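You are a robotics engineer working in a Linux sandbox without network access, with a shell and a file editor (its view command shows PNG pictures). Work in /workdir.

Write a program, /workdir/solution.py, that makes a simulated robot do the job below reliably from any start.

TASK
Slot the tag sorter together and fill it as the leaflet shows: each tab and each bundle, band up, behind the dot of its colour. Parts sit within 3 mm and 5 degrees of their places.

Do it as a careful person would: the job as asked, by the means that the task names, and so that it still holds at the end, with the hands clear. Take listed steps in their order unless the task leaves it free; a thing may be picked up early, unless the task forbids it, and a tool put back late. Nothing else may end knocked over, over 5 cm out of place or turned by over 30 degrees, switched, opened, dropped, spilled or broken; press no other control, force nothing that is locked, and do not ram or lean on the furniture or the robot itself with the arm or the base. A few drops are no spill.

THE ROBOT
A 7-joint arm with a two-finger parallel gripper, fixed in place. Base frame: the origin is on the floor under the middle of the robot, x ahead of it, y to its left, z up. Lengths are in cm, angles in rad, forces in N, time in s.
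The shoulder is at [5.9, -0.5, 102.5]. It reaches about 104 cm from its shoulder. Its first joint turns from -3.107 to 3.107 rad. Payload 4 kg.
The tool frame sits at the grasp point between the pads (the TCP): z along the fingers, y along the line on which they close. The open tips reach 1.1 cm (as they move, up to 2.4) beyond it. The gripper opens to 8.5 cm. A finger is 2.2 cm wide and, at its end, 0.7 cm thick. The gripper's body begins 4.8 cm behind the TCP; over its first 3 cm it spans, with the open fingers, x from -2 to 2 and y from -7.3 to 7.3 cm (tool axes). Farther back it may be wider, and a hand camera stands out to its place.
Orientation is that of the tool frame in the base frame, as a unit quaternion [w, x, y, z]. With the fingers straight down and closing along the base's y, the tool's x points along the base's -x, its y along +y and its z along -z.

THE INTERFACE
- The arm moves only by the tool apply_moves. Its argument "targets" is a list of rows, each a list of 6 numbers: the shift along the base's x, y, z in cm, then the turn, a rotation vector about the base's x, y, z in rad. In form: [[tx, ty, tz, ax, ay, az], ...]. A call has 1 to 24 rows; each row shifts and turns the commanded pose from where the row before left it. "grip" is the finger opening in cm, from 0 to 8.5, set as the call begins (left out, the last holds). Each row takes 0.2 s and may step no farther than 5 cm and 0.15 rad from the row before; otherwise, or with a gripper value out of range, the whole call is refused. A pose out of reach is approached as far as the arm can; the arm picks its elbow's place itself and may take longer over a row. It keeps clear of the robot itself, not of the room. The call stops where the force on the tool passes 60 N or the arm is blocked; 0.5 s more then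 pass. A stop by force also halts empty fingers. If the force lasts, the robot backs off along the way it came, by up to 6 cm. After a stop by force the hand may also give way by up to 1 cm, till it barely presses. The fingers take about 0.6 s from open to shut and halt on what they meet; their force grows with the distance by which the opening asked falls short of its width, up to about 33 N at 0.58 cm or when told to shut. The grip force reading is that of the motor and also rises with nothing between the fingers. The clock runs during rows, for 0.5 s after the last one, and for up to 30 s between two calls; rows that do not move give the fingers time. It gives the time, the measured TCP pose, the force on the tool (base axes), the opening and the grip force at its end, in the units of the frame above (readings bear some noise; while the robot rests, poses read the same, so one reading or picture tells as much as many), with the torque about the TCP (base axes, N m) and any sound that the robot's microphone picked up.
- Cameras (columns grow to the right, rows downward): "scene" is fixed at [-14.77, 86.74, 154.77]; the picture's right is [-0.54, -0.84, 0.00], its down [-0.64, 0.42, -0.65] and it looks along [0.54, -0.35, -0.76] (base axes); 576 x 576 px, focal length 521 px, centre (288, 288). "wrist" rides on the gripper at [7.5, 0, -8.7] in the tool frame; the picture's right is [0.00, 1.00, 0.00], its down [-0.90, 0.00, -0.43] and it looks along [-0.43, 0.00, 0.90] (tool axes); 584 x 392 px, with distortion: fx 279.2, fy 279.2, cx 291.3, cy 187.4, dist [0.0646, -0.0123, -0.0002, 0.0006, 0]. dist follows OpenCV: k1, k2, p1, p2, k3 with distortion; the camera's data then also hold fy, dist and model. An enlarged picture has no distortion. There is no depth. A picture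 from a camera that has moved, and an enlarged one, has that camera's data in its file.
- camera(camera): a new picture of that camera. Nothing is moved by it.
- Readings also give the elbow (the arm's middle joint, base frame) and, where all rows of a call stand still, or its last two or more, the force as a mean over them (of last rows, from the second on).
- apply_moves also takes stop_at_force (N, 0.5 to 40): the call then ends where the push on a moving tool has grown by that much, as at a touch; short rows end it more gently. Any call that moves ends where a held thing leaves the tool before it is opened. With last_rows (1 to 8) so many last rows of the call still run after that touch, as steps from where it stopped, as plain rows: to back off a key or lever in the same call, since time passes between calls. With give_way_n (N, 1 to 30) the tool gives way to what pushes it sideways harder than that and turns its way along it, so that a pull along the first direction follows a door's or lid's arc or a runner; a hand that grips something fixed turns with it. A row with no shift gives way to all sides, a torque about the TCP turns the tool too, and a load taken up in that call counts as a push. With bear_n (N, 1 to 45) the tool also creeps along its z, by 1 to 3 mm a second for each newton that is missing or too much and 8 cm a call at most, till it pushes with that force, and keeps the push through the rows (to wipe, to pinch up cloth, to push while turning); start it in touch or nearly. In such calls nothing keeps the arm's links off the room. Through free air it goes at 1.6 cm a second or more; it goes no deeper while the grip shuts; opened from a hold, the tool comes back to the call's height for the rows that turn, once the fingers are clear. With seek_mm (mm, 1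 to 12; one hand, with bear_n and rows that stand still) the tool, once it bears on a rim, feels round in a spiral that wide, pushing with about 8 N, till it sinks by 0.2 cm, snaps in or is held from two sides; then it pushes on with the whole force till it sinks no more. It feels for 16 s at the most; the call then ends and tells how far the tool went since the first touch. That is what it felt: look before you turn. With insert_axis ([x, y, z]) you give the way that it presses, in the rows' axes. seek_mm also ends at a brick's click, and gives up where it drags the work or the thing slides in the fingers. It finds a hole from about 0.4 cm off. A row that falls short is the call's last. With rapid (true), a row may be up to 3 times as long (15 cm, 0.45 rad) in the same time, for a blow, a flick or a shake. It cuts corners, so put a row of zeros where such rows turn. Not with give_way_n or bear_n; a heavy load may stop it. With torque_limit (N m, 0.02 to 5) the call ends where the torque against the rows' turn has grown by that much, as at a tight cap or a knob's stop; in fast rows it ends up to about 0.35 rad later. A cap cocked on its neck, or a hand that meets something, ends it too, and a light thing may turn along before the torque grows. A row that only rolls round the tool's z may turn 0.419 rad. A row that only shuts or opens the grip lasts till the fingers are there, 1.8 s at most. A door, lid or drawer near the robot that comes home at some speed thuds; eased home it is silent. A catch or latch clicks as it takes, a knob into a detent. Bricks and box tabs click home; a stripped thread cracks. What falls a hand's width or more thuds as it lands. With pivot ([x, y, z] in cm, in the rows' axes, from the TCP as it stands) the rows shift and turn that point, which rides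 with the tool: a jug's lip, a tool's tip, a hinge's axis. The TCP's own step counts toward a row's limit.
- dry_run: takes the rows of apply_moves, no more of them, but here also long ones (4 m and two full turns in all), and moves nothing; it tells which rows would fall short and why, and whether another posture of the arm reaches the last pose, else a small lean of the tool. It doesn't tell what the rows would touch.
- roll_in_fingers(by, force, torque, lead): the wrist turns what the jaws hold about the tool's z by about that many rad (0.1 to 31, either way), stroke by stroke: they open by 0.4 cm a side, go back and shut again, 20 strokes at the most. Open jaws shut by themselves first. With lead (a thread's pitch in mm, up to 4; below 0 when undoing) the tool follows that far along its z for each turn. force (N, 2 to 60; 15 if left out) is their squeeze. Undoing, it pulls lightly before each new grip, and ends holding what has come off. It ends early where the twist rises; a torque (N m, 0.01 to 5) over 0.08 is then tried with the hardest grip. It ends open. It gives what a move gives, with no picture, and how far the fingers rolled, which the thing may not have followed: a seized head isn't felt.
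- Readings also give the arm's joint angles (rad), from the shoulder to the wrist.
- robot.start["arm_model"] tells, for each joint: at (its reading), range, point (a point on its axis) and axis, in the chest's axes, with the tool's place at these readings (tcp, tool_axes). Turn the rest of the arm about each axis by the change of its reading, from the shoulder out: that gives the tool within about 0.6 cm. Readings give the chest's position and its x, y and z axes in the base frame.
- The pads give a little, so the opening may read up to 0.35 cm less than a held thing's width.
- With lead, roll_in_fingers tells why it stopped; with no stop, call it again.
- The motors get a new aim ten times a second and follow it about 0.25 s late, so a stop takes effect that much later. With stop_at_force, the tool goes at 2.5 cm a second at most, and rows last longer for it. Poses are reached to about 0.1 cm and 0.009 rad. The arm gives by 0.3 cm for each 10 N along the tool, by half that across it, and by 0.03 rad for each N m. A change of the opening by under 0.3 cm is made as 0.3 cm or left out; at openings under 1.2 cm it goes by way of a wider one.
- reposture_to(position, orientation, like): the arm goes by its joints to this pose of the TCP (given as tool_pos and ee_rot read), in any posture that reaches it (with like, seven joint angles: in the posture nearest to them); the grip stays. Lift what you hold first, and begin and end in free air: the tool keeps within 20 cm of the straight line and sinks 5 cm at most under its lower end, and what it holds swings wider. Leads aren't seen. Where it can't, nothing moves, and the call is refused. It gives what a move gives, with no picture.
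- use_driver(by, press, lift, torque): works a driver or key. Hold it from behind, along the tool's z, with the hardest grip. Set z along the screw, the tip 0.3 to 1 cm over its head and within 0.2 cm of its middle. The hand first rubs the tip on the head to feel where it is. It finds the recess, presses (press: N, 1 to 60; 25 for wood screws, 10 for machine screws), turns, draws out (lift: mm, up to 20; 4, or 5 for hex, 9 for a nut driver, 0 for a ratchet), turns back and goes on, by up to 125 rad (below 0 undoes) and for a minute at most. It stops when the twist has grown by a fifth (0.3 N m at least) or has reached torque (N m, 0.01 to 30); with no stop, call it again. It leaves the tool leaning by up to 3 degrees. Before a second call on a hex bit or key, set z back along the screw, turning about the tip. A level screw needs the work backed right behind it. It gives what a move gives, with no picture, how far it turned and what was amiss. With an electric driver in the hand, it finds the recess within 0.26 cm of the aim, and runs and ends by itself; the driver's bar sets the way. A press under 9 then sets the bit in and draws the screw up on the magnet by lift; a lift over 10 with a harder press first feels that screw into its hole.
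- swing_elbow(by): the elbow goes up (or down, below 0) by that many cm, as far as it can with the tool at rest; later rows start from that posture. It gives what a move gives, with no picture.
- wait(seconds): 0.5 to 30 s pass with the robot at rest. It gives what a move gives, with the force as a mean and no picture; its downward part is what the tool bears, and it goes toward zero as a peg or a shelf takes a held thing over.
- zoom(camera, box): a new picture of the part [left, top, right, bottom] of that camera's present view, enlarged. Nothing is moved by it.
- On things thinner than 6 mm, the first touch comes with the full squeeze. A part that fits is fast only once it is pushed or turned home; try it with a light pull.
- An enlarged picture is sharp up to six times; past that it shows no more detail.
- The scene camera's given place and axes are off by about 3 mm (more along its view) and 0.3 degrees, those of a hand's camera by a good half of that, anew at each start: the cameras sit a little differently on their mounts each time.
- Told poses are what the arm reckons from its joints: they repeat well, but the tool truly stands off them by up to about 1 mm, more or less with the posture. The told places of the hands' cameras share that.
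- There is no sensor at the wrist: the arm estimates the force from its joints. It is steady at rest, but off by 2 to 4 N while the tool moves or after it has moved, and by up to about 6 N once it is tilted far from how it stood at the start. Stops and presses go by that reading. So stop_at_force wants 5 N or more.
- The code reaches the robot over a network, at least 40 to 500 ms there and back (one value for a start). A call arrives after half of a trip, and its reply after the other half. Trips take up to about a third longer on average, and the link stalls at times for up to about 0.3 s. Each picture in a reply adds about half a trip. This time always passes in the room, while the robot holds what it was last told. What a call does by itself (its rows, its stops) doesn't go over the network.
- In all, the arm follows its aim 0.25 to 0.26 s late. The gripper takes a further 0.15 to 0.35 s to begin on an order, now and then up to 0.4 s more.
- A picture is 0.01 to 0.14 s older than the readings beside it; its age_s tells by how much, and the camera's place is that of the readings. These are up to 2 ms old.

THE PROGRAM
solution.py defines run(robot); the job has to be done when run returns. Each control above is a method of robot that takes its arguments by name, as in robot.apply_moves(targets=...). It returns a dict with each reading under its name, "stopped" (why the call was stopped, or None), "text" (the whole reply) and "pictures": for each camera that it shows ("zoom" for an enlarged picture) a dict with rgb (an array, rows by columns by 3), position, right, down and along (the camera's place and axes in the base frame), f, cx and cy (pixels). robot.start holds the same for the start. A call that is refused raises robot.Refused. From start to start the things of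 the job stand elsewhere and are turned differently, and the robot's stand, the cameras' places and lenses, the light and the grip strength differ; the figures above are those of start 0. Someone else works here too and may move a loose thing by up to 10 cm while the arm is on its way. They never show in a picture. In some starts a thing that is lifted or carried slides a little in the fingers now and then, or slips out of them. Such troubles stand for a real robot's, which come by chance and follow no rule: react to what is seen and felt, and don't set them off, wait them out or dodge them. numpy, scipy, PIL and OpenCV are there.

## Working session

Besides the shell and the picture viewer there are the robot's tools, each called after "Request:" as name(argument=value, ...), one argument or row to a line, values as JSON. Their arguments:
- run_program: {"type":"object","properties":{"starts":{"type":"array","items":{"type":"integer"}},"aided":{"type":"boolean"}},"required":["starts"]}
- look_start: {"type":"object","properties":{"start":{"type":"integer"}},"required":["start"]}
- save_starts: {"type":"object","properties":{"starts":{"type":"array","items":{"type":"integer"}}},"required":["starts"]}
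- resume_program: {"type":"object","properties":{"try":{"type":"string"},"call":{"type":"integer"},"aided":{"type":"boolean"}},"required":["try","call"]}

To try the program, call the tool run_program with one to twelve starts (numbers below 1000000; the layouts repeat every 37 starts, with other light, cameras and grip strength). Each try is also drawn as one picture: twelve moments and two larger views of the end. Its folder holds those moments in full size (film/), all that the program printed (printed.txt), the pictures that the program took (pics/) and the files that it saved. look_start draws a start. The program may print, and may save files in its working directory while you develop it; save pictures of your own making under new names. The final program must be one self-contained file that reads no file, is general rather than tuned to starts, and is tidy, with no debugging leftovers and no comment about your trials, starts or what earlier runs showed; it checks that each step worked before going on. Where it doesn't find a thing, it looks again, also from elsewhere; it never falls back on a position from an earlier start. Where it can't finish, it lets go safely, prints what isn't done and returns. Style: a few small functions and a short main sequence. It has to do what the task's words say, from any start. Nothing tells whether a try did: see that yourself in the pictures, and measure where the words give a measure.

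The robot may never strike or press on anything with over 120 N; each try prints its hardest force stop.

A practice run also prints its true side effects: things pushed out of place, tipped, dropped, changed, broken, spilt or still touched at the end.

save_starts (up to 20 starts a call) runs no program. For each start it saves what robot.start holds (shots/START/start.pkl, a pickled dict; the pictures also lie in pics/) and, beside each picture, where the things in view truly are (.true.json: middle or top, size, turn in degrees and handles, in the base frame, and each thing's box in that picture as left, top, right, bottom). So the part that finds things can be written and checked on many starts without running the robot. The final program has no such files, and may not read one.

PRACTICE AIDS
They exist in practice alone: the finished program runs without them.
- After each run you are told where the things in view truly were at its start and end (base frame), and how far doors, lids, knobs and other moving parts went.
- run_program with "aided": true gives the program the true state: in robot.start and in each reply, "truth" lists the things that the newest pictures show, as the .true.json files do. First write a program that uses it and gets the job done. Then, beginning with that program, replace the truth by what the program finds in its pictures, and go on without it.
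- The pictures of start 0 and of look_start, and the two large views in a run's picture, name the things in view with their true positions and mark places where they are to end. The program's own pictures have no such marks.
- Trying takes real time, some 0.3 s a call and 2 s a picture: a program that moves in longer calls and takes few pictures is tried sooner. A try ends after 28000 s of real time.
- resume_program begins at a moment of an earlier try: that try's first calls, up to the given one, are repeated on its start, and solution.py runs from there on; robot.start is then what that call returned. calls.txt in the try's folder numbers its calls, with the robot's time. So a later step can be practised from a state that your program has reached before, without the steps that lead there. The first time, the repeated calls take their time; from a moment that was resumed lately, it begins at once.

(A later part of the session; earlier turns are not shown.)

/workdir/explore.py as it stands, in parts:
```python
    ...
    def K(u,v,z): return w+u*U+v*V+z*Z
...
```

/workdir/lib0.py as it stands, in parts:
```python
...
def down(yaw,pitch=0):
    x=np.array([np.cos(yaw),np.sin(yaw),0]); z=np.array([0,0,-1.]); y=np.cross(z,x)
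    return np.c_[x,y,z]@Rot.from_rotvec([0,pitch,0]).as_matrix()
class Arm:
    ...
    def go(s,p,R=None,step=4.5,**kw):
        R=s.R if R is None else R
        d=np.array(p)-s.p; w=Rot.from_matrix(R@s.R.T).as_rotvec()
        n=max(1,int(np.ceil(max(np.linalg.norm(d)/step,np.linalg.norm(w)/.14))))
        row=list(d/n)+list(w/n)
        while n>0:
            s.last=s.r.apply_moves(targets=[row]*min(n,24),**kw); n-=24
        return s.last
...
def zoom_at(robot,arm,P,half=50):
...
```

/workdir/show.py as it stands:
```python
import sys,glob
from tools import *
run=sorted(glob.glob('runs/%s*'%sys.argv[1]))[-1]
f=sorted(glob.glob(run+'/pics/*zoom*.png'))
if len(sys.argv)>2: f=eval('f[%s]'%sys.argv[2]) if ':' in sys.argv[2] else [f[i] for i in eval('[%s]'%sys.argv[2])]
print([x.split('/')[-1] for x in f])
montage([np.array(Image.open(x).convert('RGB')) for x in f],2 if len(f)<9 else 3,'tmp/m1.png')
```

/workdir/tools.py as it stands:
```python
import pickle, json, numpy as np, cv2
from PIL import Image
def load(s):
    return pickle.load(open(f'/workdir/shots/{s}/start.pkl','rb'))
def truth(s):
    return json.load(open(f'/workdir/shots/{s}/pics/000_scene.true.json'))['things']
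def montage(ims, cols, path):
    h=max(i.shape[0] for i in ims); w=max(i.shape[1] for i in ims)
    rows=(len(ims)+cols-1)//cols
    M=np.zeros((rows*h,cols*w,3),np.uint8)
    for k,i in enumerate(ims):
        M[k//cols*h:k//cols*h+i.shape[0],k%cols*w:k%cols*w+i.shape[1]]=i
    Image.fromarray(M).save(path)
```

View /workdir/tmp/m1.png

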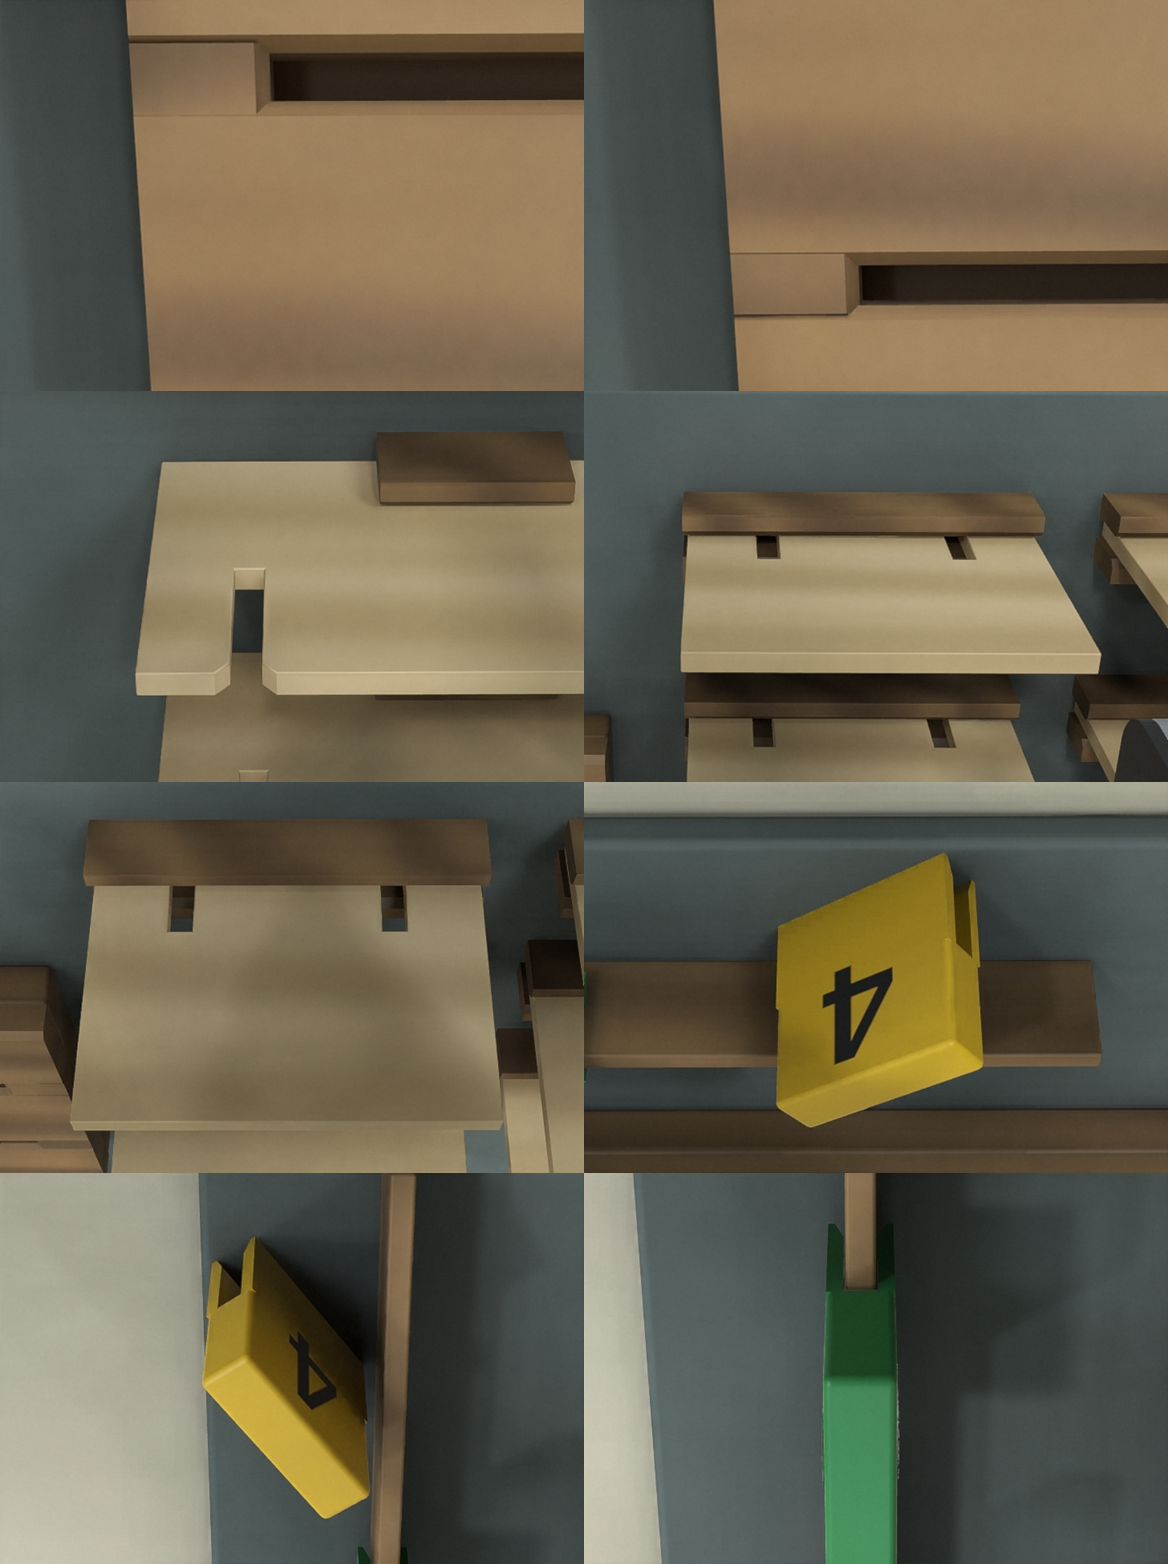

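```bash
cd /workdir; cat >> tools.py <<'E'
U=np.array([1,-1,0])/2**.5;V=np.array([1,1,0])/2**.5; Z=np.array([0,0,1.])
def pic(path):
    d=json.load(open(path.replace('.png','.json')))
    d={k:(np.array(v) if isinstance(v,list) else v) for k,v in d.items()}
    d['rgb']=np.array(Image.open(path).convert('RGB')); return d
def bp(p,x,y,n,c):
    d=p['along']+p['right']*(x-p['cx'])/p['f']+p['down']*(y-p['cy'])/p['f']
    t=(c-p['position']@n)/(d@n); return p['position']+t*d
E
python3 -c "
from tools import *
np.set_printoptions(precision=3,suppress=True)
w=np.array([41.37,46.3,0]);K=np.array([U,V,Z])
D='runs/006_start0/pics/'
def m(f,pts,n,c,ox=0,oy=0):
    p=pic(D+f+'_zoom.png')
    for x,y in pts: print(f,(x,y),K@(bp(p,x-ox,y-oy,n,c)-w))
m('004',[(128,42),(255,42),(255,116),(400,36),(400,116)],Z,76.4)
m('004',[(272,54),(272,100)],Z,76.2)
m('005',[(731,253),(846,253),(846,315),(1000,251),(1000,319)],Z,76.4,584)
m('005',[(861,265),(861,304)],Z,76.2,584)
print('wall')
m('007',[(161,462),(137,673),(215,673),(230,662),(233,568),(265,568),(263,662),(277,673),(381,482),(573,482)],V,w@V+8-.2,0,391)
print('div')
m('012',[(72,1120),(504,1120),(94,886),(482,886),(168,932),(192,932),(382,932),(408,932)],V,w@V-9.5-.2,0,782)
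print('tab')
m('021',[(827,1378),(895,1378)],Z,78.2,584,1173)
m('021',[(845,1200),(877,1200)],Z,76.6,584,1173)
m('021',[(829,1224),(893,1224)],Z,75,584,1173)
m('021',[(825,1290),(895,1290),(843,1290),(878,1290),(829,1224),(893,1224),(827,1378)],U,w@U-8,584,1173)
m('014',[(1098,961),(1101,1053)],V,w@V-9.5-.2,584,782)
"
python3 - <<'E'
import sys; sys.path.insert(0,'/workdir')
from tools import *
a=pic('/workdir/runs/006_start0/pics/019_zoom.png')['rgb'][40:240,160:360]
b=pic('/workdir/runs/006_start0/pics/021_zoom.png')['rgb'][20:220,180:380]
c=pic('/workdir/runs/006_start0/pics/014_zoom.png')['rgb'][50:250,280:480]
montage([cv2.resize(np.clip(255*(x/200.)**.6,0,255).astype(np.uint8),None,fx=2.5,fy=2.5,interpolation=cv2.INTER_CUBIC) for x in (a,b,c)],3,'/workdir/tmp/m1.png')
E
```

```text
004 (128, 42) [19.657 -2.154 76.4  ]
004 (255, 42) [18.319 -2.152 76.4  ]
004 (255, 116) [18.346 -1.477 76.4  ]
004 (400, 36) [16.79  -2.204 76.4  ]
004 (400, 116) [16.792 -1.475 76.4  ]
004 (272, 54) [18.156 -2.067 76.2  ]
004 (272, 100) [18.171 -1.643 76.2  ]
005 (731, 253) [19.631  1.568 76.4  ]
005 (846, 253) [18.302  1.571 76.4  ]
005 (846, 315) [18.327  2.248 76.4  ]
005 (1000, 251) [16.52   1.554 76.4  ]
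005 (1000, 319) [16.518  2.297 76.4  ]
005 (861, 265) [18.145  1.715 76.2  ]
005 (861, 304) [18.159  2.145 76.2  ]
wall
007 (161, 462) [18.117  7.8   74.6  ]
007 (137, 673) [18.075  7.8   79.541]
007 (215, 673) [17.018  7.8   79.543]
007 (230, 662) [16.822  7.8   79.327]
007 (233, 568) [16.851  7.8   77.31 ]
007 (265, 568) [16.378  7.8   77.311]
007 (263, 662) [16.371  7.8   79.328]
007 (277, 673) [16.177  7.8   79.544]
007 (381, 482) [14.563  7.8   75.159]
007 (573, 482) [11.5    7.8   75.164]
div
012 (72, 1120) [-21.265  -9.7    80.243]
012 (504, 1120) [-28.193  -9.7    80.233]
012 (94, 886) [-21.22   -9.7    75.799]
012 (482, 886) [-28.187  -9.7    75.788]
012 (168, 932) [-22.604  -9.7    76.752]
012 (192, 932) [-23.025  -9.7    76.752]
012 (382, 932) [-26.358  -9.7    76.747]
012 (408, 932) [-26.814  -9.7    76.746]
tab
021 (827, 1378) [ -7.861 -10.02   78.2  ]
021 (895, 1378) [-7.86  -9.262 78.2  ]
021 (845, 1200) [-9.181 -9.828 76.6  ]
021 (877, 1200) [-9.181 -9.454 76.6  ]
021 (829, 1224) [ -7.808 -10.06   75.   ]
021 (893, 1224) [-7.807 -9.233 75.   ]
021 (825, 1290) [ -8.    -10.073  76.725]
021 (895, 1290) [-8.    -9.238 76.726]
021 (843, 1290) [-8.    -9.858 76.725]
021 (878, 1290) [-8.    -9.44  76.726]
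021 (829, 1224) [ -8.    -10.053  75.295]
021 (893, 1224) [-8.    -9.239 75.296]
021 (827, 1378) [ -8.    -10.015  78.376]
014 (1098, 961) [-15.97   -9.7    74.782]
014 (1101, 1053) [-15.856  -9.7    76.486]
```

View /workdir/tmp/m1.png

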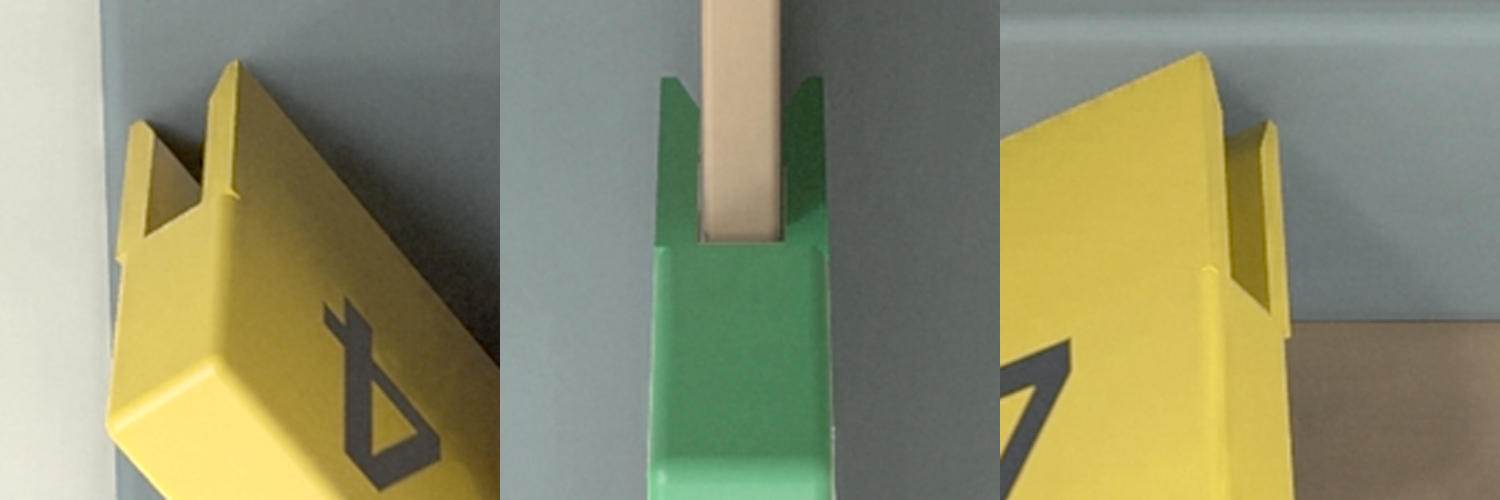

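```bash
cd /workdir
python3 -c "
from tools import *
for s in range(0,40,3):
    d=load(s);p=d['pictures']['wrist'];print(s,d['chest position'],d['chest axes'][0],d['grip_width'],p['f'],p['cx'],p['cy'],p['dist'],d['pictures']['scene']['f'], d['joint angles'])
"
cat > explore.py <<'E'
def run(robot):
    np.set_printoptions(precision=3,suppress=True)
    a=Arm(robot)
    t=robot.start['truth']
    w=np.array(t[0]['centre']); w[2]=0
    U=np.array([1,-1,0])/2**.5;V=np.array([1,1,0])/2**.5; Z=np.array([0,0,1.])
    def K(u,v,z): return w+u*U+v*V+z*Z
    w=K(0,-8,0)
    R=down(np.radians(135)); P=K(0,0,90)
    def rep(s): print(s,'err mm',10*(a.p-P),'mrad',1000*Rot.from_matrix(a.R@R.T).as_rotvec(),a.last['force'],a.last['grip_width'],a.last['time_s'])
    a.go(K(0,0,100),R); a.go(P,R); rep('go'); print(a.last['text'])
    for i in range(2):
        a.last=robot.apply_moves(targets=[[0]*6]); rep('zero')
    for i in range(4):
        a.go(P,R); rep('fix')
    for i in range(4):
        a.last=robot.apply_moves(targets=[[0.02,0,0,0,0,0.002]]); rep('tiny')
    for i in range(4):
        a.last=robot.apply_moves(targets=[[-0.02,0,0,0,0,-0.002]]); rep('-tiny')
    for i in range(3):
        a.last=robot.apply_moves(targets=[[0,0,-.5,0,0,0]]*2); rep('down')
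    for i in range(3):
        a.last=robot.apply_moves(targets=[[0,0,-.5,0,0,0]]*2,stop_at_force=8); rep('downf')
    for g in (2.0,0):
        a.last=robot.apply_moves(targets=[[0]*6],grip=g); rep('grip')
        robot.camera(camera='wrist')
        zoom_at(robot,a,a.p+a.R[:,2]*1.2,70)
    robot.zoom(camera='scene',box=[240,180,360,300])
E
cat lib0.py explore.py > solution.py
```

```text
0 [-0.0, 0.0, 102.5] [1.0, 0.0002, 0.0] 8.52 279.2 291.3 187.4 [ 0.0646 -0.0123 -0.0002  0.0006  0.    ] 521.3 [-0.236, 0.379, -0.826, 1.712, 0.298, 1.18, 2.471]
3 [0.03, -0.0, 102.46] [1.0, 0.0002, 0.0] 8.5 279.2 291.3 187.4 [ 0.0646 -0.0123 -0.0002  0.0006  0.    ] 504.6 [1.368, 0.253, -0.654, 1.557, 0.155, 1.386, 1.108]
6 [0.0, 0.01, 102.45] [1.0, 0.0002, 0.0] 8.53 279.2 291.3 187.4 [ 0.0646 -0.0123 -0.0002  0.0006  0.    ] 493.3 [0.808, 0.257, -0.047, 1.436, 0.01, 1.45, 2.286]
9 [-0.01, -0.0, 102.48] [1.0, 0.0002, 0.0] 8.52 279.2 291.3 187.4 [ 0.0646 -0.0123 -0.0002  0.0006  0.    ] 482.8 [0.871, 0.257, 0.002, 1.422, 0.0, 1.463, 2.271]
12 [0.01, 0.02, 102.48] [1.0, 0.0002, 0.0] 8.5 279.2 291.3 187.4 [ 0.0646 -0.0123 -0.0002  0.0006  0.    ] 719.7 [1.328, 0.438, -0.044, 1.491, 0.019, 1.215, 1.768]
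15 [0.0, -0.02, 102.48] [1.0, 0.0002, 0.0] 8.52 279.2 291.3 187.4 [ 0.0646 -0.0123 -0.0002  0.0006  0.    ] 639.7 [1.501, 0.346, -0.047, 1.37, 0.017, 1.424, 1.595]
18 [-0.01, -0.0, 102.5] [1.0, 0.0, 0.0] 8.52 279.2 291.3 187.4 [ 0.0646 -0.0123 -0.0002  0.0006  0.    ] 717.6 [0.527, 0.365, -0.166, 1.332, 0.059, 1.45, 2.454]
21 [-0.0, 0.02, 102.48] [1.0, 0.0002, 0.0] 8.52 279.2 291.3 187.4 [ 0.0646 -0.0123 -0.0002  0.0006  0.    ] 528.6 [0.819, 0.271, -0.03, 1.536, 0.007, 1.337, 2.295]
24 [-0.02, -0.0, 102.48] [1.0, 0.0002, 0.0] 8.51 279.2 291.3 187.4 [ 0.0646 -0.0123 -0.0002  0.0006  0.    ] 545.1 [1.606, 0.394, -0.028, 1.503, 0.012, 1.244, 1.508]
27 [-0.0, -0.0, 102.47] [1.0, 0.0002, 0.0] 8.51 279.2 291.3 187.4 [ 0.0646 -0.0123 -0.0002  0.0006  0.    ] 791.3 [0.956, 0.279, -0.068, 1.461, 0.019, 1.401, 2.117]
30 [-0.01, -0.01, 102.48] [1.0, 0.0002, 0.0] 8.52 279.2 291.3 187.4 [ 0.0646 -0.0123 -0.0002  0.0006  0.    ] 672.8 [0.85, 0.257, 0.002, 1.457, -0.002, 1.428, 2.293]
33 [0.01, 0.01, 102.48] [1.0, 0.0002, 0.0] 8.5 279.2 291.3 187.4 [ 0.0646 -0.0123 -0.0002  0.0006  0.    ] 630.9 [1.541, 0.141, -0.021, 1.567, 0.003, 1.431, 1.581]
36 [-0.01, -0.0, 102.48] [1.0, 0.0, 0.0] 8.52 279.2 291.3 187.4 [ 0.0646 -0.0123 -0.0002  0.0006  0.    ] 514.4 [-0.574, 0.695, -1.056, 1.395, 0.6, 1.396, 2.66]
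39 [0.01, 0.0, 102.5] [1.0, 0.0002, 0.0] 8.53 279.2 291.3 187.4 [ 0.0646 -0.0123 -0.0002  0.0006  0.    ] 635.5 [1.658, 0.398, -0.108, 1.433, 0.042, 1.312, 1.372]
```

Request:
run_program(
  starts=[0],
  aided=true,
)

```text
start 0: the program ran to its end; ended at 29 s after 29 calls; force stops 0; side effects: none; picture: runs/007_start0/film.png
truly, at the start (base frame, cm): long wall middle [47.0, 52.0, 77.1], turned -45.0 degrees; long wall middle [49.8, 54.8, 77.1], turned -45.0 degrees; divider middle [17.1, 57.1, 77.4], turned -45.0 degrees; divider middle [10.9, 63.3, 77.4], turned -45.0 degrees; divider middle [20.2, 60.2, 77.4], turned -45.0 degrees; divider middle [14.1, 66.4, 77.4], turned -45.0 degrees; divider middle [23.3, 63.4, 77.4], turned -45.0 degrees; divider middle [17.2, 69.5, 77.4], turned -45.0 degrees; blue size tab middle [39.2, 35.0, 76.6], turned -45.0 degrees; blue tag bundle middle [62.5, 19.7, 79.1], turned -45.0 degrees; yellow size tab middle [24.7, 47.3, 76.2], turned -9.0 degrees; yellow tag bundle middle [66.5, 23.6, 79.1], turned -45.0 degrees; red size tab middle [43.8, 30.4, 76.6], turned -45.0 degrees; red tag bundle middle [58.5, 15.7, 79.1], turned -45.0 degrees; green size tab middle [30.0, 44.2, 76.6], turned -45.0 degrees; green tag bundle middle [56.4, 25.7, 79.1], turned -45.0 degrees
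truly, at the end (base frame, cm): long wall middle [47.0, 52.0, 77.1], turned -45.0 degrees; long wall middle [49.8, 54.8, 77.1], turned -45.0 degrees; divider middle [17.1, 57.1, 77.4], turned -45.0 degrees; divider middle [10.9, 63.3, 77.4], turned -45.0 degrees; divider middle [20.2, 60.2, 77.4], turned -45.0 degrees; divider middle [14.1, 66.4, 77.4], turned -45.0 degrees; divider middle [23.3, 63.4, 77.4], turned -45.0 degrees; divider middle [17.2, 69.5, 77.4], turned -45.0 degrees; blue size tab middle [39.2, 35.0, 76.6], turned -45.0 degrees; blue tag bundle middle [62.5, 19.7, 79.1], turned -45.0 degrees; yellow size tab middle [24.7, 47.3, 76.2], turned -9.0 degrees; red size tab middle [43.8, 30.4, 76.6], turned -45.0 degrees; red tag bundle middle [58.5, 15.7, 79.1], turned -45.0 degrees; green size tab middle [30.0, 44.2, 76.6], turned -45.0 degrees; green tag bundle middle [56.4, 25.7, 79.1], turned -45.0 degrees; purple size tab middle [34.6, 39.6, 76.6], turned -45.0 degrees
go err mm [-0.131 -0.331 -0.4  ] mrad [0.    0.    1.355] [1.7, -0.9, 0.7] 8.52 3.9
time_s: 3.9
tool_pos: [41.33, 46.31, 89.96]
ee_rot: [0.0, 0.382, 0.924, 0.0]
force: [1.7, -0.9, 0.7]
moment: [0.18, 0.4, -0.02]
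grip_width: 8.52
finger_force: 0.1
joint angles: [0.67, 0.827, -0.517, 1.18, 0.396, 1.23, 1.182]
elbow: [30.49, 18.71, 131.22]
joints allow a turn about the tool's z of: [5.061, -2.094]
chest position: [-0.0, 0.0, 102.5]
chest axes: [[1.0, 0.0, 0.0], [0.0, 1.0, 0.0], [0.0, 0.0, 1.0]]
zero err mm [-0.231 -0.431 -0.2  ] mrad [0.    0.    1.355] [1.9, -0.9, 0.5] 8.52 4.8
zero err mm [-0.231 -0.431 -0.2  ] mrad [0.    0.    1.355] [1.8, -0.8, 0.5] 8.52 5.8
fix err mm [ 0.169  0.469 -0.1  ] mrad [0.    0.    1.355] [1.5, -0.7, 0.0] 8.52 6.7
fix err mm [-0.531 -0.631 -0.6  ] mrad [ 0.     0.    -6.798] [2.0, -0.5, 0.0] 8.52 7.6
fix err mm [0.069 0.569 1.2  ] mrad [0.    0.    1.355] [1.8, -0.4, -0.5] 8.52 8.5
fix err mm [-0.031  0.269 -0.5  ] mrad [0.    0.    1.355] [1.7, -0.4, -0.4] 8.52 9.5
tiny err mm [ 0.069  0.269 -0.3  ] mrad [0.    0.    1.355] [1.7, -0.3, -0.4] 8.52 10.4
tiny err mm [ 1.069 -0.431 -0.3  ] mrad [0.    0.    1.355] [1.6, -0.4, -0.5] 8.52 11.3
tiny err mm [ 0.969 -0.331 -0.4  ] mrad [0.    0.    1.355] [1.6, -0.4, -0.5] 8.52 12.2
tiny err mm [ 0.969 -0.331 -0.3  ] mrad [ 0.     0.    10.275] [1.4, -0.5, -0.5] 8.52 13.1
-tiny err mm [ 0.969 -0.331 -0.4  ] mrad [ 0.     0.    10.275] [1.4, -0.5, -0.5] 8.52 14.1
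-tiny err mm [ 0.969 -0.331 -0.4  ] mrad [0.    0.    1.355] [1.7, -0.4, -0.5] 8.52 15.0
-tiny err mm [ 0.969 -0.331 -0.3  ] mrad [0.    0.    1.355] [1.6, -0.4, -0.5] 8.52 15.9
-tiny err mm [ 0.069  0.469 -0.4  ] mrad [0.    0.    1.355] [1.4, -0.4, -0.3] 8.52 16.9
down err mm [  0.369  -0.431 -10.7  ] mrad [0.    0.    1.355] [0.7, 0.4, -0.5] 8.52 18.0
down err mm [ -0.431  -0.431 -21.2  ] mrad [-1.848  0.765  1.355] [0.9, -0.1, -0.5] 8.52 19.1
down err mm [ -0.031  -0.531 -30.5  ] mrad [0.    0.    1.355] [1.3, 0.2, -0.2] 8.52 20.2
downf err mm [ -0.131  -0.331 -40.8  ] mrad [0.    0.    1.355] [1.0, 0.4, 0.0] 8.52 21.4
downf err mm [ -0.031  -0.231 -50.8  ] mrad [0.    0.    1.355] [2.3, -0.5, 0.2] 8.52 22.5
downf err mm [  0.069  -0.131 -60.8  ] mrad [0.    0.    1.355] [1.3, -1.1, 1.0] 8.52 23.6
grip err mm [  0.069  -0.231 -60.4  ] mrad [0.    0.    1.355] [1.3, -1.1, 1.0] 1.99 25.5
grip err mm [  0.069  -0.131 -60.4  ] mrad [0.    0.    1.355] [1.3, -1.1, 1.0] 0.0 27.7
```

```bash
cd /workdir; python3 -c "
from tools import *
import glob
f=sorted(glob.glob('runs/007*/pics/*.png'))[2:]
montage([np.array(Image.open(x).convert('RGB')) for x in f],3,'tmp/m1.png')"; head -40 runs/007*/printed.txt
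```

```text
go err mm [-0.131 -0.331 -0.4  ] mrad [0.    0.    1.355] [1.7, -0.9, 0.7] 8.52 3.9
time_s: 3.9
tool_pos: [41.33, 46.31, 89.96]
ee_rot: [0.0, 0.382, 0.924, 0.0]
force: [1.7, -0.9, 0.7]
moment: [0.18, 0.4, -0.02]
grip_width: 8.52
finger_force: 0.1
joint angles: [0.67, 0.827, -0.517, 1.18, 0.396, 1.23, 1.182]
elbow: [30.49, 18.71, 131.22]
joints allow a turn about the tool's z of: [5.061, -2.094]
chest position: [-0.0, 0.0, 102.5]
chest axes: [[1.0, 0.0, 0.0], [0.0, 1.0, 0.0], [0.0, 0.0, 1.0]]
zero err mm [-0.231 -0.431 -0.2  ] mrad [0.    0.    1.355] [1.9, -0.9, 0.5] 8.52 4.8
zero err mm [-0.231 -0.431 -0.2  ] mrad [0.    0.    1.355] [1.8, -0.8, 0.5] 8.52 5.8
fix err mm [ 0.169  0.469 -0.1  ] mrad [0.    0.    1.355] [1.5, -0.7, 0.0] 8.52 6.7
fix err mm [-0.531 -0.631 -0.6  ] mrad [ 0.     0.    -6.798] [2.0, -0.5, 0.0] 8.52 7.6
fix err mm [0.069 0.569 1.2  ] mrad [0.    0.    1.355] [1.8, -0.4, -0.5] 8.52 8.5
fix err mm [-0.031  0.269 -0.5  ] mrad [0.    0.    1.355] [1.7, -0.4, -0.4] 8.52 9.5
tiny err mm [ 0.069  0.269 -0.3  ] mrad [0.    0.    1.355] [1.7, -0.3, -0.4] 8.52 10.4
tiny err mm [ 1.069 -0.431 -0.3  ] mrad [0.    0.    1.355] [1.6, -0.4, -0.5] 8.52 11.3
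tiny err mm [ 0.969 -0.331 -0.4  ] mrad [0.    0.    1.355] [1.6, -0.4, -0.5] 8.52 12.2
tiny err mm [ 0.969 -0.331 -0.3  ] mrad [ 0.     0.    10.275] [1.4, -0.5, -0.5] 8.52 13.1
-tiny err mm [ 0.969 -0.331 -0.4  ] mrad [ 0.     0.    10.275] [1.4, -0.5, -0.5] 8.52 14.1
-tiny err mm [ 0.969 -0.331 -0.4  ] mrad [0.    0.    1.355] [1.7, -0.4, -0.5] 8.52 15.0
-tiny err mm [ 0.969 -0.331 -0.3  ] mrad [0.    0.    1.355] [1.6, -0.4, -0.5] 8.52 15.9
-tiny err mm [ 0.069  0.469 -0.4  ] mrad [0.    0.    1.355] [1.4, -0.4, -0.3] 8.52 16.9
down err mm [  0.369  -0.431 -10.7  ] mrad [0.    0.    1.355] [0.7, 0.4, -0.5] 8.52 18.0
down err mm [ -0.431  -0.431 -21.2  ] mrad [-1.848  0.765  1.355] [0.9, -0.1, -0.5] 8.52 19.1
down err mm [ -0.031  -0.531 -30.5  ] mrad [0.    0.    1.355] [1.3, 0.2, -0.2] 8.52 20.2
downf err mm [ -0.131  -0.331 -40.8  ] mrad [0.    0.    1.355] [1.0, 0.4, 0.0] 8.52 21.4
downf err mm [ -0.031  -0.231 -50.8  ] mrad [0.    0.    1.355] [2.3, -0.5, 0.2] 8.52 22.5
downf err mm [  0.069  -0.131 -60.8  ] mrad [0.    0.    1.355] [1.3, -1.1, 1.0] 8.52 23.6
grip err mm [  0.069  -0.231 -60.4  ] mrad [0.    0.    1.355] [1.3, -1.1, 1.0] 1.99 25.5
grip err mm [  0.069  -0.131 -60.4  ] mrad [0.    0.    1.355] [1.3, -1.1, 1.0] 0.0 27.7
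```

View /workdir/tmp/m1.png

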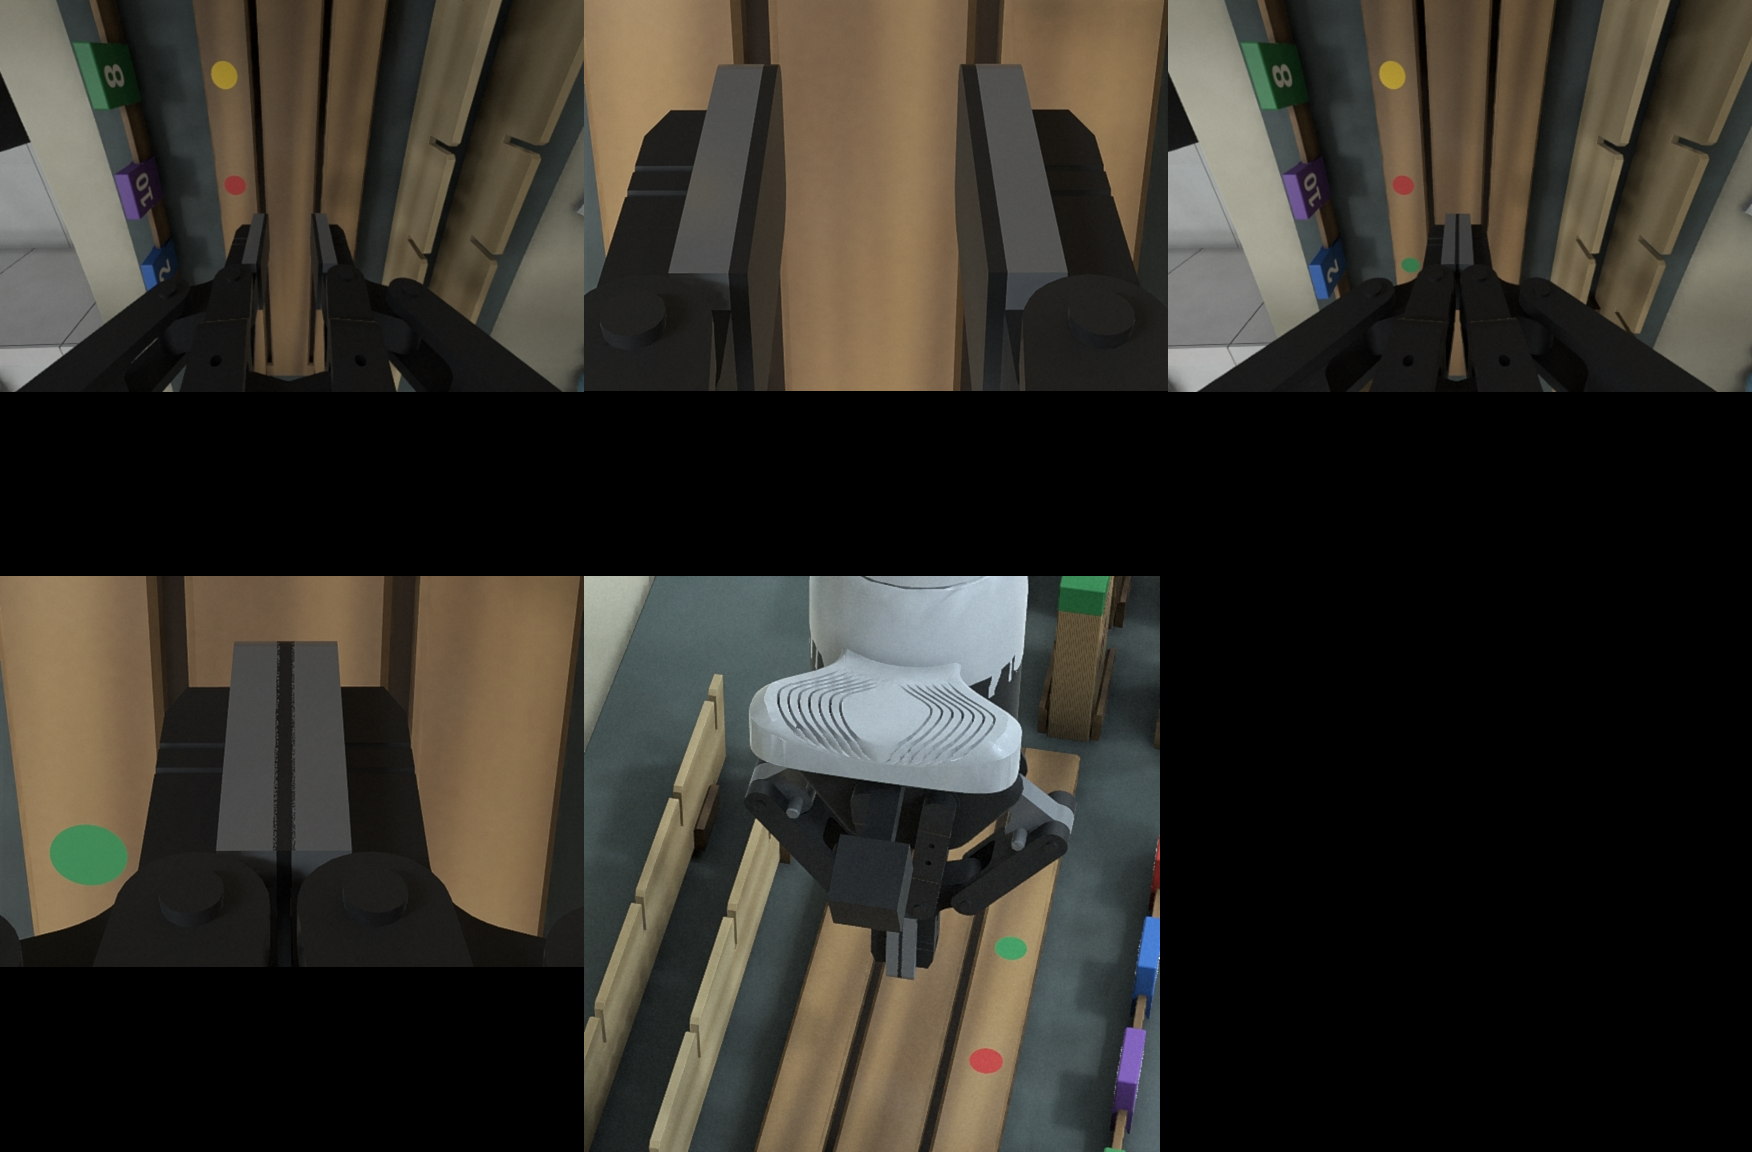

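```bash
cd /workdir
cat > lib1.py <<'E'
import numpy as np
from scipy.spatial.transform import Rotation as Rot
np.set_printoptions(precision=2,suppress=True)
def Rq(q): return Rot.from_quat([q[1],q[2],q[3],q[0]]).as_matrix()
def down(yaw,pitch=0):
    x=np.array([np.cos(yaw),np.sin(yaw),0]); z=np.array([0,0,-1.]); y=np.cross(z,x)
    return np.c_[x,y,z]@Rot.from_rotvec([0,pitch,0]).as_matrix()
class Arm:
    def __init__(s,robot):
        s.r=robot; s.last=robot.start; s.cp=s.p; s.cR=s.R
    @property
    def p(s): return np.array(s.last['tool_pos'])
    @property
    def R(s): return Rq(s.last['ee_rot'])
    def go(s,p,R=None,step=4.5,**kw):
        R=s.cR if R is None else R
        d=np.array(p)-s.cp; w=Rot.from_matrix(R@s.cR.T).as_rotvec()
        n=max(1,int(np.ceil(max(np.linalg.norm(d)/step,np.linalg.norm(w)/.14))))
        row=list(d/n)+list(w/n)
        while n>0:
            s.last=s.r.apply_moves(targets=[row]*min(n,24),**kw); n-=24
        s.cp=np.array(p,float); s.cR=R
        if s.last['stopped']:
            print('   stopped:',s.last['stopped']); s.cp=s.p
        extra=[l for l in s.last['text'].split('\n') if l.split(':')[0] not in ('time_s','tool_pos','ee_rot','force','moment','grip_width','finger_force','joint angles','elbow','chest position','chest axes') and not l.startswith('joints allow')]
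        if extra: print('   text:',extra)
        return s.last
    def grip(s,g):
        s.last=s.r.apply_moves(targets=[[0]*6],grip=g)
def zoom_at(robot,arm,P,half=50):
    cam=arm.p+arm.R@np.array([7.5,0,-8.7])
    d=arm.R.T@(np.array(P)-cam)
    x=d[1]; y=d@np.array([-.903,0,-.43]); z=d@np.array([-.43,0,.903])
    p0=robot.start['pictures']['wrist']
    u=p0['cx']+p0['f']*x/z; v=p0['cy']+p0['f']*y/z
    hv=half*392/584
    u=np.clip(u,half,584-half); v=np.clip(v,hv,392-hv)
    return robot.zoom(camera='wrist',box=[float(u-half),float(v-hv),float(u+half),float(v+hv)])
E
cat > explore.py <<'E'
def run(robot):
    a=Arm(robot)
    t=robot.start['truth']
    U=np.array([1,-1,0])/2**.5;V=np.array([1,1,0])/2**.5; Z=np.array([0,0,1.]); B=np.array([U,V,Z])
    w=np.mean([np.array(t[0]['centre'])-8*V,np.array(t[1]['centre'])-12*V],0); w[2]=0
    def K(u,v,z): return w+u*U+v*V+z*Z
    def rep(s): print(s,B@(a.p-w),'F',B@a.last['force'],'M',a.last['moment'],a.last['grip_width'],a.last['finger_force'],a.last['time_s'],a.last['ee_rot'])
    def move(name,src,top,depth,op,dst,zlow,zhi,yaw0=135,yaw1=135,pics=False,F=15):
        R0=down(np.radians(yaw0)); R1=down(np.radians(yaw1))
        zg=top-depth+2.4
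        a.go(K(*src,max(zg+6,a.cp[2])),R0,grip=op)
        a.go(K(*src,zg)); rep(name+' at')
        a.grip(0); rep(' grip')
        a.go(K(*src,zg+3),step=1); rep(' lift')
        a.go(K(*src,zhi+8))
        a.go(K(*dst,zhi+8),R1)
        a.go(K(*dst,zhi)); rep(' hover')
        if pics: robot.camera(camera='wrist')
        a.go(K(*dst,zlow),step=.4,stop_at_force=F); rep(' down')
        a.go(a.cp-Z*.8,step=.2,stop_at_force=F); rep(' down2')
        a.grip(op); rep(' open')
        a.go(a.cp+Z*7)
    a.go(K(0,0,98),down(np.radians(135)))
    move('wall',(0,8),79.6,2.4,2,(0,-1.9),79.6,82,pics=True)
    move('wall',(0,12),79.6,2.4,2,(0,1.9),79.6,82)
    k=0
    for u in (-24.75,-33.45):
        for v in (-9.5,-5.1,-.7):
            move('div',(u,v),80.2,2.4,2,(-16.5+6.6*k,0),81,87,yaw1=45,pics=k==0); k+=1
    for u,k in ((-13,1),(-6.5,3),(0,4),(6.5,0),(13,2)):
        move('tab',(u,-9.5),78.2,1.4,2.2,(-13.2+6.6*k,-1.9),82,86,pics=k==1,F=10)
    for src,k in (((25.2,-9.5),4),((25.2,-3.9),3),((33.85,-9.5),2),((33.85,-3.9),0),((33.85,1.75),1)):
        move('bun',src,83.6,2,3.4,(-13.2+6.6*k,0),84.5,92.5,pics=k==4,F=8)
    a.go(K(0,0,100),down(np.radians(45)))
    robot.camera(camera='wrist')
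    r=robot.camera(camera='scene')
    for x in r['truth']: print(x['name'],B@(x['centre']-w),x['size'],x['yaw'],x['tilt'])
E
cat lib1.py explore.py > solution.py
```

```text
(no output)
```

Request:
run_program(
  starts=[3],
  aided=true,
)

```text
start 3: the program ran to its end; ended at 391 s after 206 calls; force stops 0; side effects: none; picture: runs/008_start3/film.png
truly, at the start (base frame, cm): long wall middle [39.9, 52.0, 77.1], turned -45.0 degrees; long wall middle [42.8, 54.8, 77.1], turned -45.0 degrees; divider middle [10.0, 57.1, 77.4], turned -45.0 degrees; divider middle [3.9, 63.3, 77.4], turned -45.0 degrees; divider middle [13.1, 60.2, 77.4], turned -45.0 degrees; divider middle [7.0, 66.4, 77.4], turned -45.0 degrees; divider middle [16.3, 63.4, 77.4], turned -45.0 degrees; divider middle [10.1, 69.5, 77.4], turned -45.0 degrees; blue size tab middle [32.2, 35.0, 76.6], turned -45.0 degrees; blue tag bundle middle [55.4, 19.7, 79.1], turned -45.0 degrees; yellow size tab middle [18.4, 48.8, 76.6], turned -45.0 degrees; yellow tag bundle middle [59.4, 23.6, 79.1], turned -45.0 degrees; red size tab middle [36.8, 30.4, 76.6], turned -45.0 degrees; red tag bundle middle [51.5, 15.7, 79.1], turned -45.0 degrees; green size tab middle [23.0, 44.2, 76.6], turned -45.0 degrees; green tag bundle middle [49.4, 25.7, 79.1], turned -45.0 degrees
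truly, at the end (base frame, cm): long wall middle [33.0, 45.1, 78.1], turned -45.0 degrees; long wall middle [35.7, 47.7, 78.1], turned -45.0 degrees; divider middle [22.7, 58.1, 79.2], turned -135.0 degrees; divider middle [36.7, 44.1, 79.2], turned -135.0 degrees; divider middle [27.3, 53.4, 79.2], turned -135.0 degrees; divider middle [41.4, 39.4, 79.2], turned -135.0 degrees; divider middle [32.0, 48.7, 79.2], turned -135.0 degrees; divider middle [46.0, 34.7, 79.2], turned -135.0 degrees; blue size tab middle [23.8, 54.3, 80.8], turned -45.0 degrees; blue tag bundle middle [25.1, 55.8, 80.9], turned -45.0 degrees; yellow size tab middle [28.4, 49.7, 80.8], turned -45.0 degrees; yellow tag bundle middle [29.5, 51.0, 80.9], turned -45.0 degrees; red size tab middle [33.2, 44.9, 80.8], turned -45.0 degrees; red tag bundle middle [34.3, 46.4, 80.9], turned -45.0 degrees; green size tab middle [37.7, 40.4, 80.8], turned -45.0 degrees; green tag bundle middle [39.0, 41.7, 80.9], turned -45.0 degrees
001, 0.383, 0.924, 0.0]
 open [-13.15   0.11  85.81] F [ 0.35  3.89 -0.3 ] M [-0.33, 0.58, -0.24] 3.39 0.2 357.7 [-0.001, 0.383, 0.924, 0.0]
bun at [33.85  1.63 83.95] F [ 1.27  2.12 -3.8 ] M [-0.35, 0.5, -0.13] 3.39 0.1 364.8 [-0.001, 0.383, 0.924, 0.0]
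 grip [33.86  1.63 83.96] F [ 1.41  2.12 -3.6 ] M [-0.34, 0.56, -0.13] 1.99 25.6 366.2 [-0.001, 0.383, 0.924, 0.0]
 lift [33.81  1.71 87.01] F [-0.28  0.57 -1.7 ] M [-0.07, 0.26, -0.07] 1.99 26.1 367.9 [-0.001, 0.383, 0.924, 0.0]
 hover [-6.6  -0.12 92.49] F [ 1.06  1.06 -2.5 ] M [-0.01, 0.28, -0.08] 1.99 25.1 375.6 [-0.001, 0.383, 0.924, 0.0]
   stopped: stopped in row 20: the force on the tool changed by as much as was asked; the commanded pose now lies on the row's line, as far along as the tool got
   text: ["stopped in row 20: the force on the tool changed by as much as was asked; the commanded pose now lies on the row's line, as far along as the tool got"]
 down [-6.6  -0.03 85.77] F [ 2.4   0.99 -0.8 ] M [0.08, 0.55, -0.02] 1.99 25.9 380.4 [-0.001, 0.383, 0.924, 0.0]
   stopped: stopped in row 4: the force on the tool changed by as much as was asked; the commanded pose now lies on the row's line, as far along as the tool got
   text: ["stopped in row 4: the force on the tool changed by as much as was asked; the commanded pose now lies on the row's line, as far along as the tool got"]
 down2 [-6.65 -0.1  85.77] F [3.11 0.99 0.1 ] M [0.2, 0.53, -0.08] 1.99 26.1 382.1 [-0.001, 0.383, 0.924, 0.0]
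 open [-6.65 -0.1  85.76] F [ 2.83  1.27 -0.1 ] M [0.21, 0.49, -0.09] 3.39 0.1 383.5 [-0.001, 0.383, 0.924, 0.0]
long wall [-0.04 -1.77 78.1 ] [36.0, 0.4, 5.0] -45.0 0
long wall [ 0.04  1.97 78.1 ] [36.0, 0.4, 5.0] -45.0 0
divider [-16.51   0.14  79.2 ] [7.0, 0.4, 5.6] -135.0 0
divider [ 3.29  0.14 79.2 ] [7.0, 0.4, 5.6] -135.0 0
divider [-9.93  0.07 79.2 ] [7.0, 0.4, 5.6] -135.0 0
divider [ 9.93  0.14 79.2 ] [7.0, 0.4, 5.6] -135.0 2
divider [-3.29  0.07 79.2 ] [7.0, 0.4, 5.6] -135.0 0
divider [16.51  0.07 79.2 ] [7.0, 0.4, 5.6] -135.0 2
blue size tab [-13.05  -1.77  80.8 ] [3.0, 0.8, 3.2] -45.0 0
blue tag bundle [-13.19   0.21  80.9 ] [5.5, 2.0, 9.0] -45.0 0
yellow size tab [-6.54 -1.77 80.8 ] [3.0, 0.8, 3.2] -45.0 0
yellow tag bundle [-6.68 -0.08 80.9 ] [5.5, 2.0, 9.0] -45.0 0
red size tab [ 0.25 -1.77 80.8 ] [3.0, 0.8, 3.2] -45.0 0
red tag bundle [-0.04  0.07 80.9 ] [5.5, 2.0, 9.0] -45.0 0
green size tab [ 6.61 -1.77 80.8 ] [3.0, 0.8, 3.2] -45.0 0
green tag bundle [ 6.61  0.07 80.9 ] [5.5, 2.0, 9.0] -45.0 0
```

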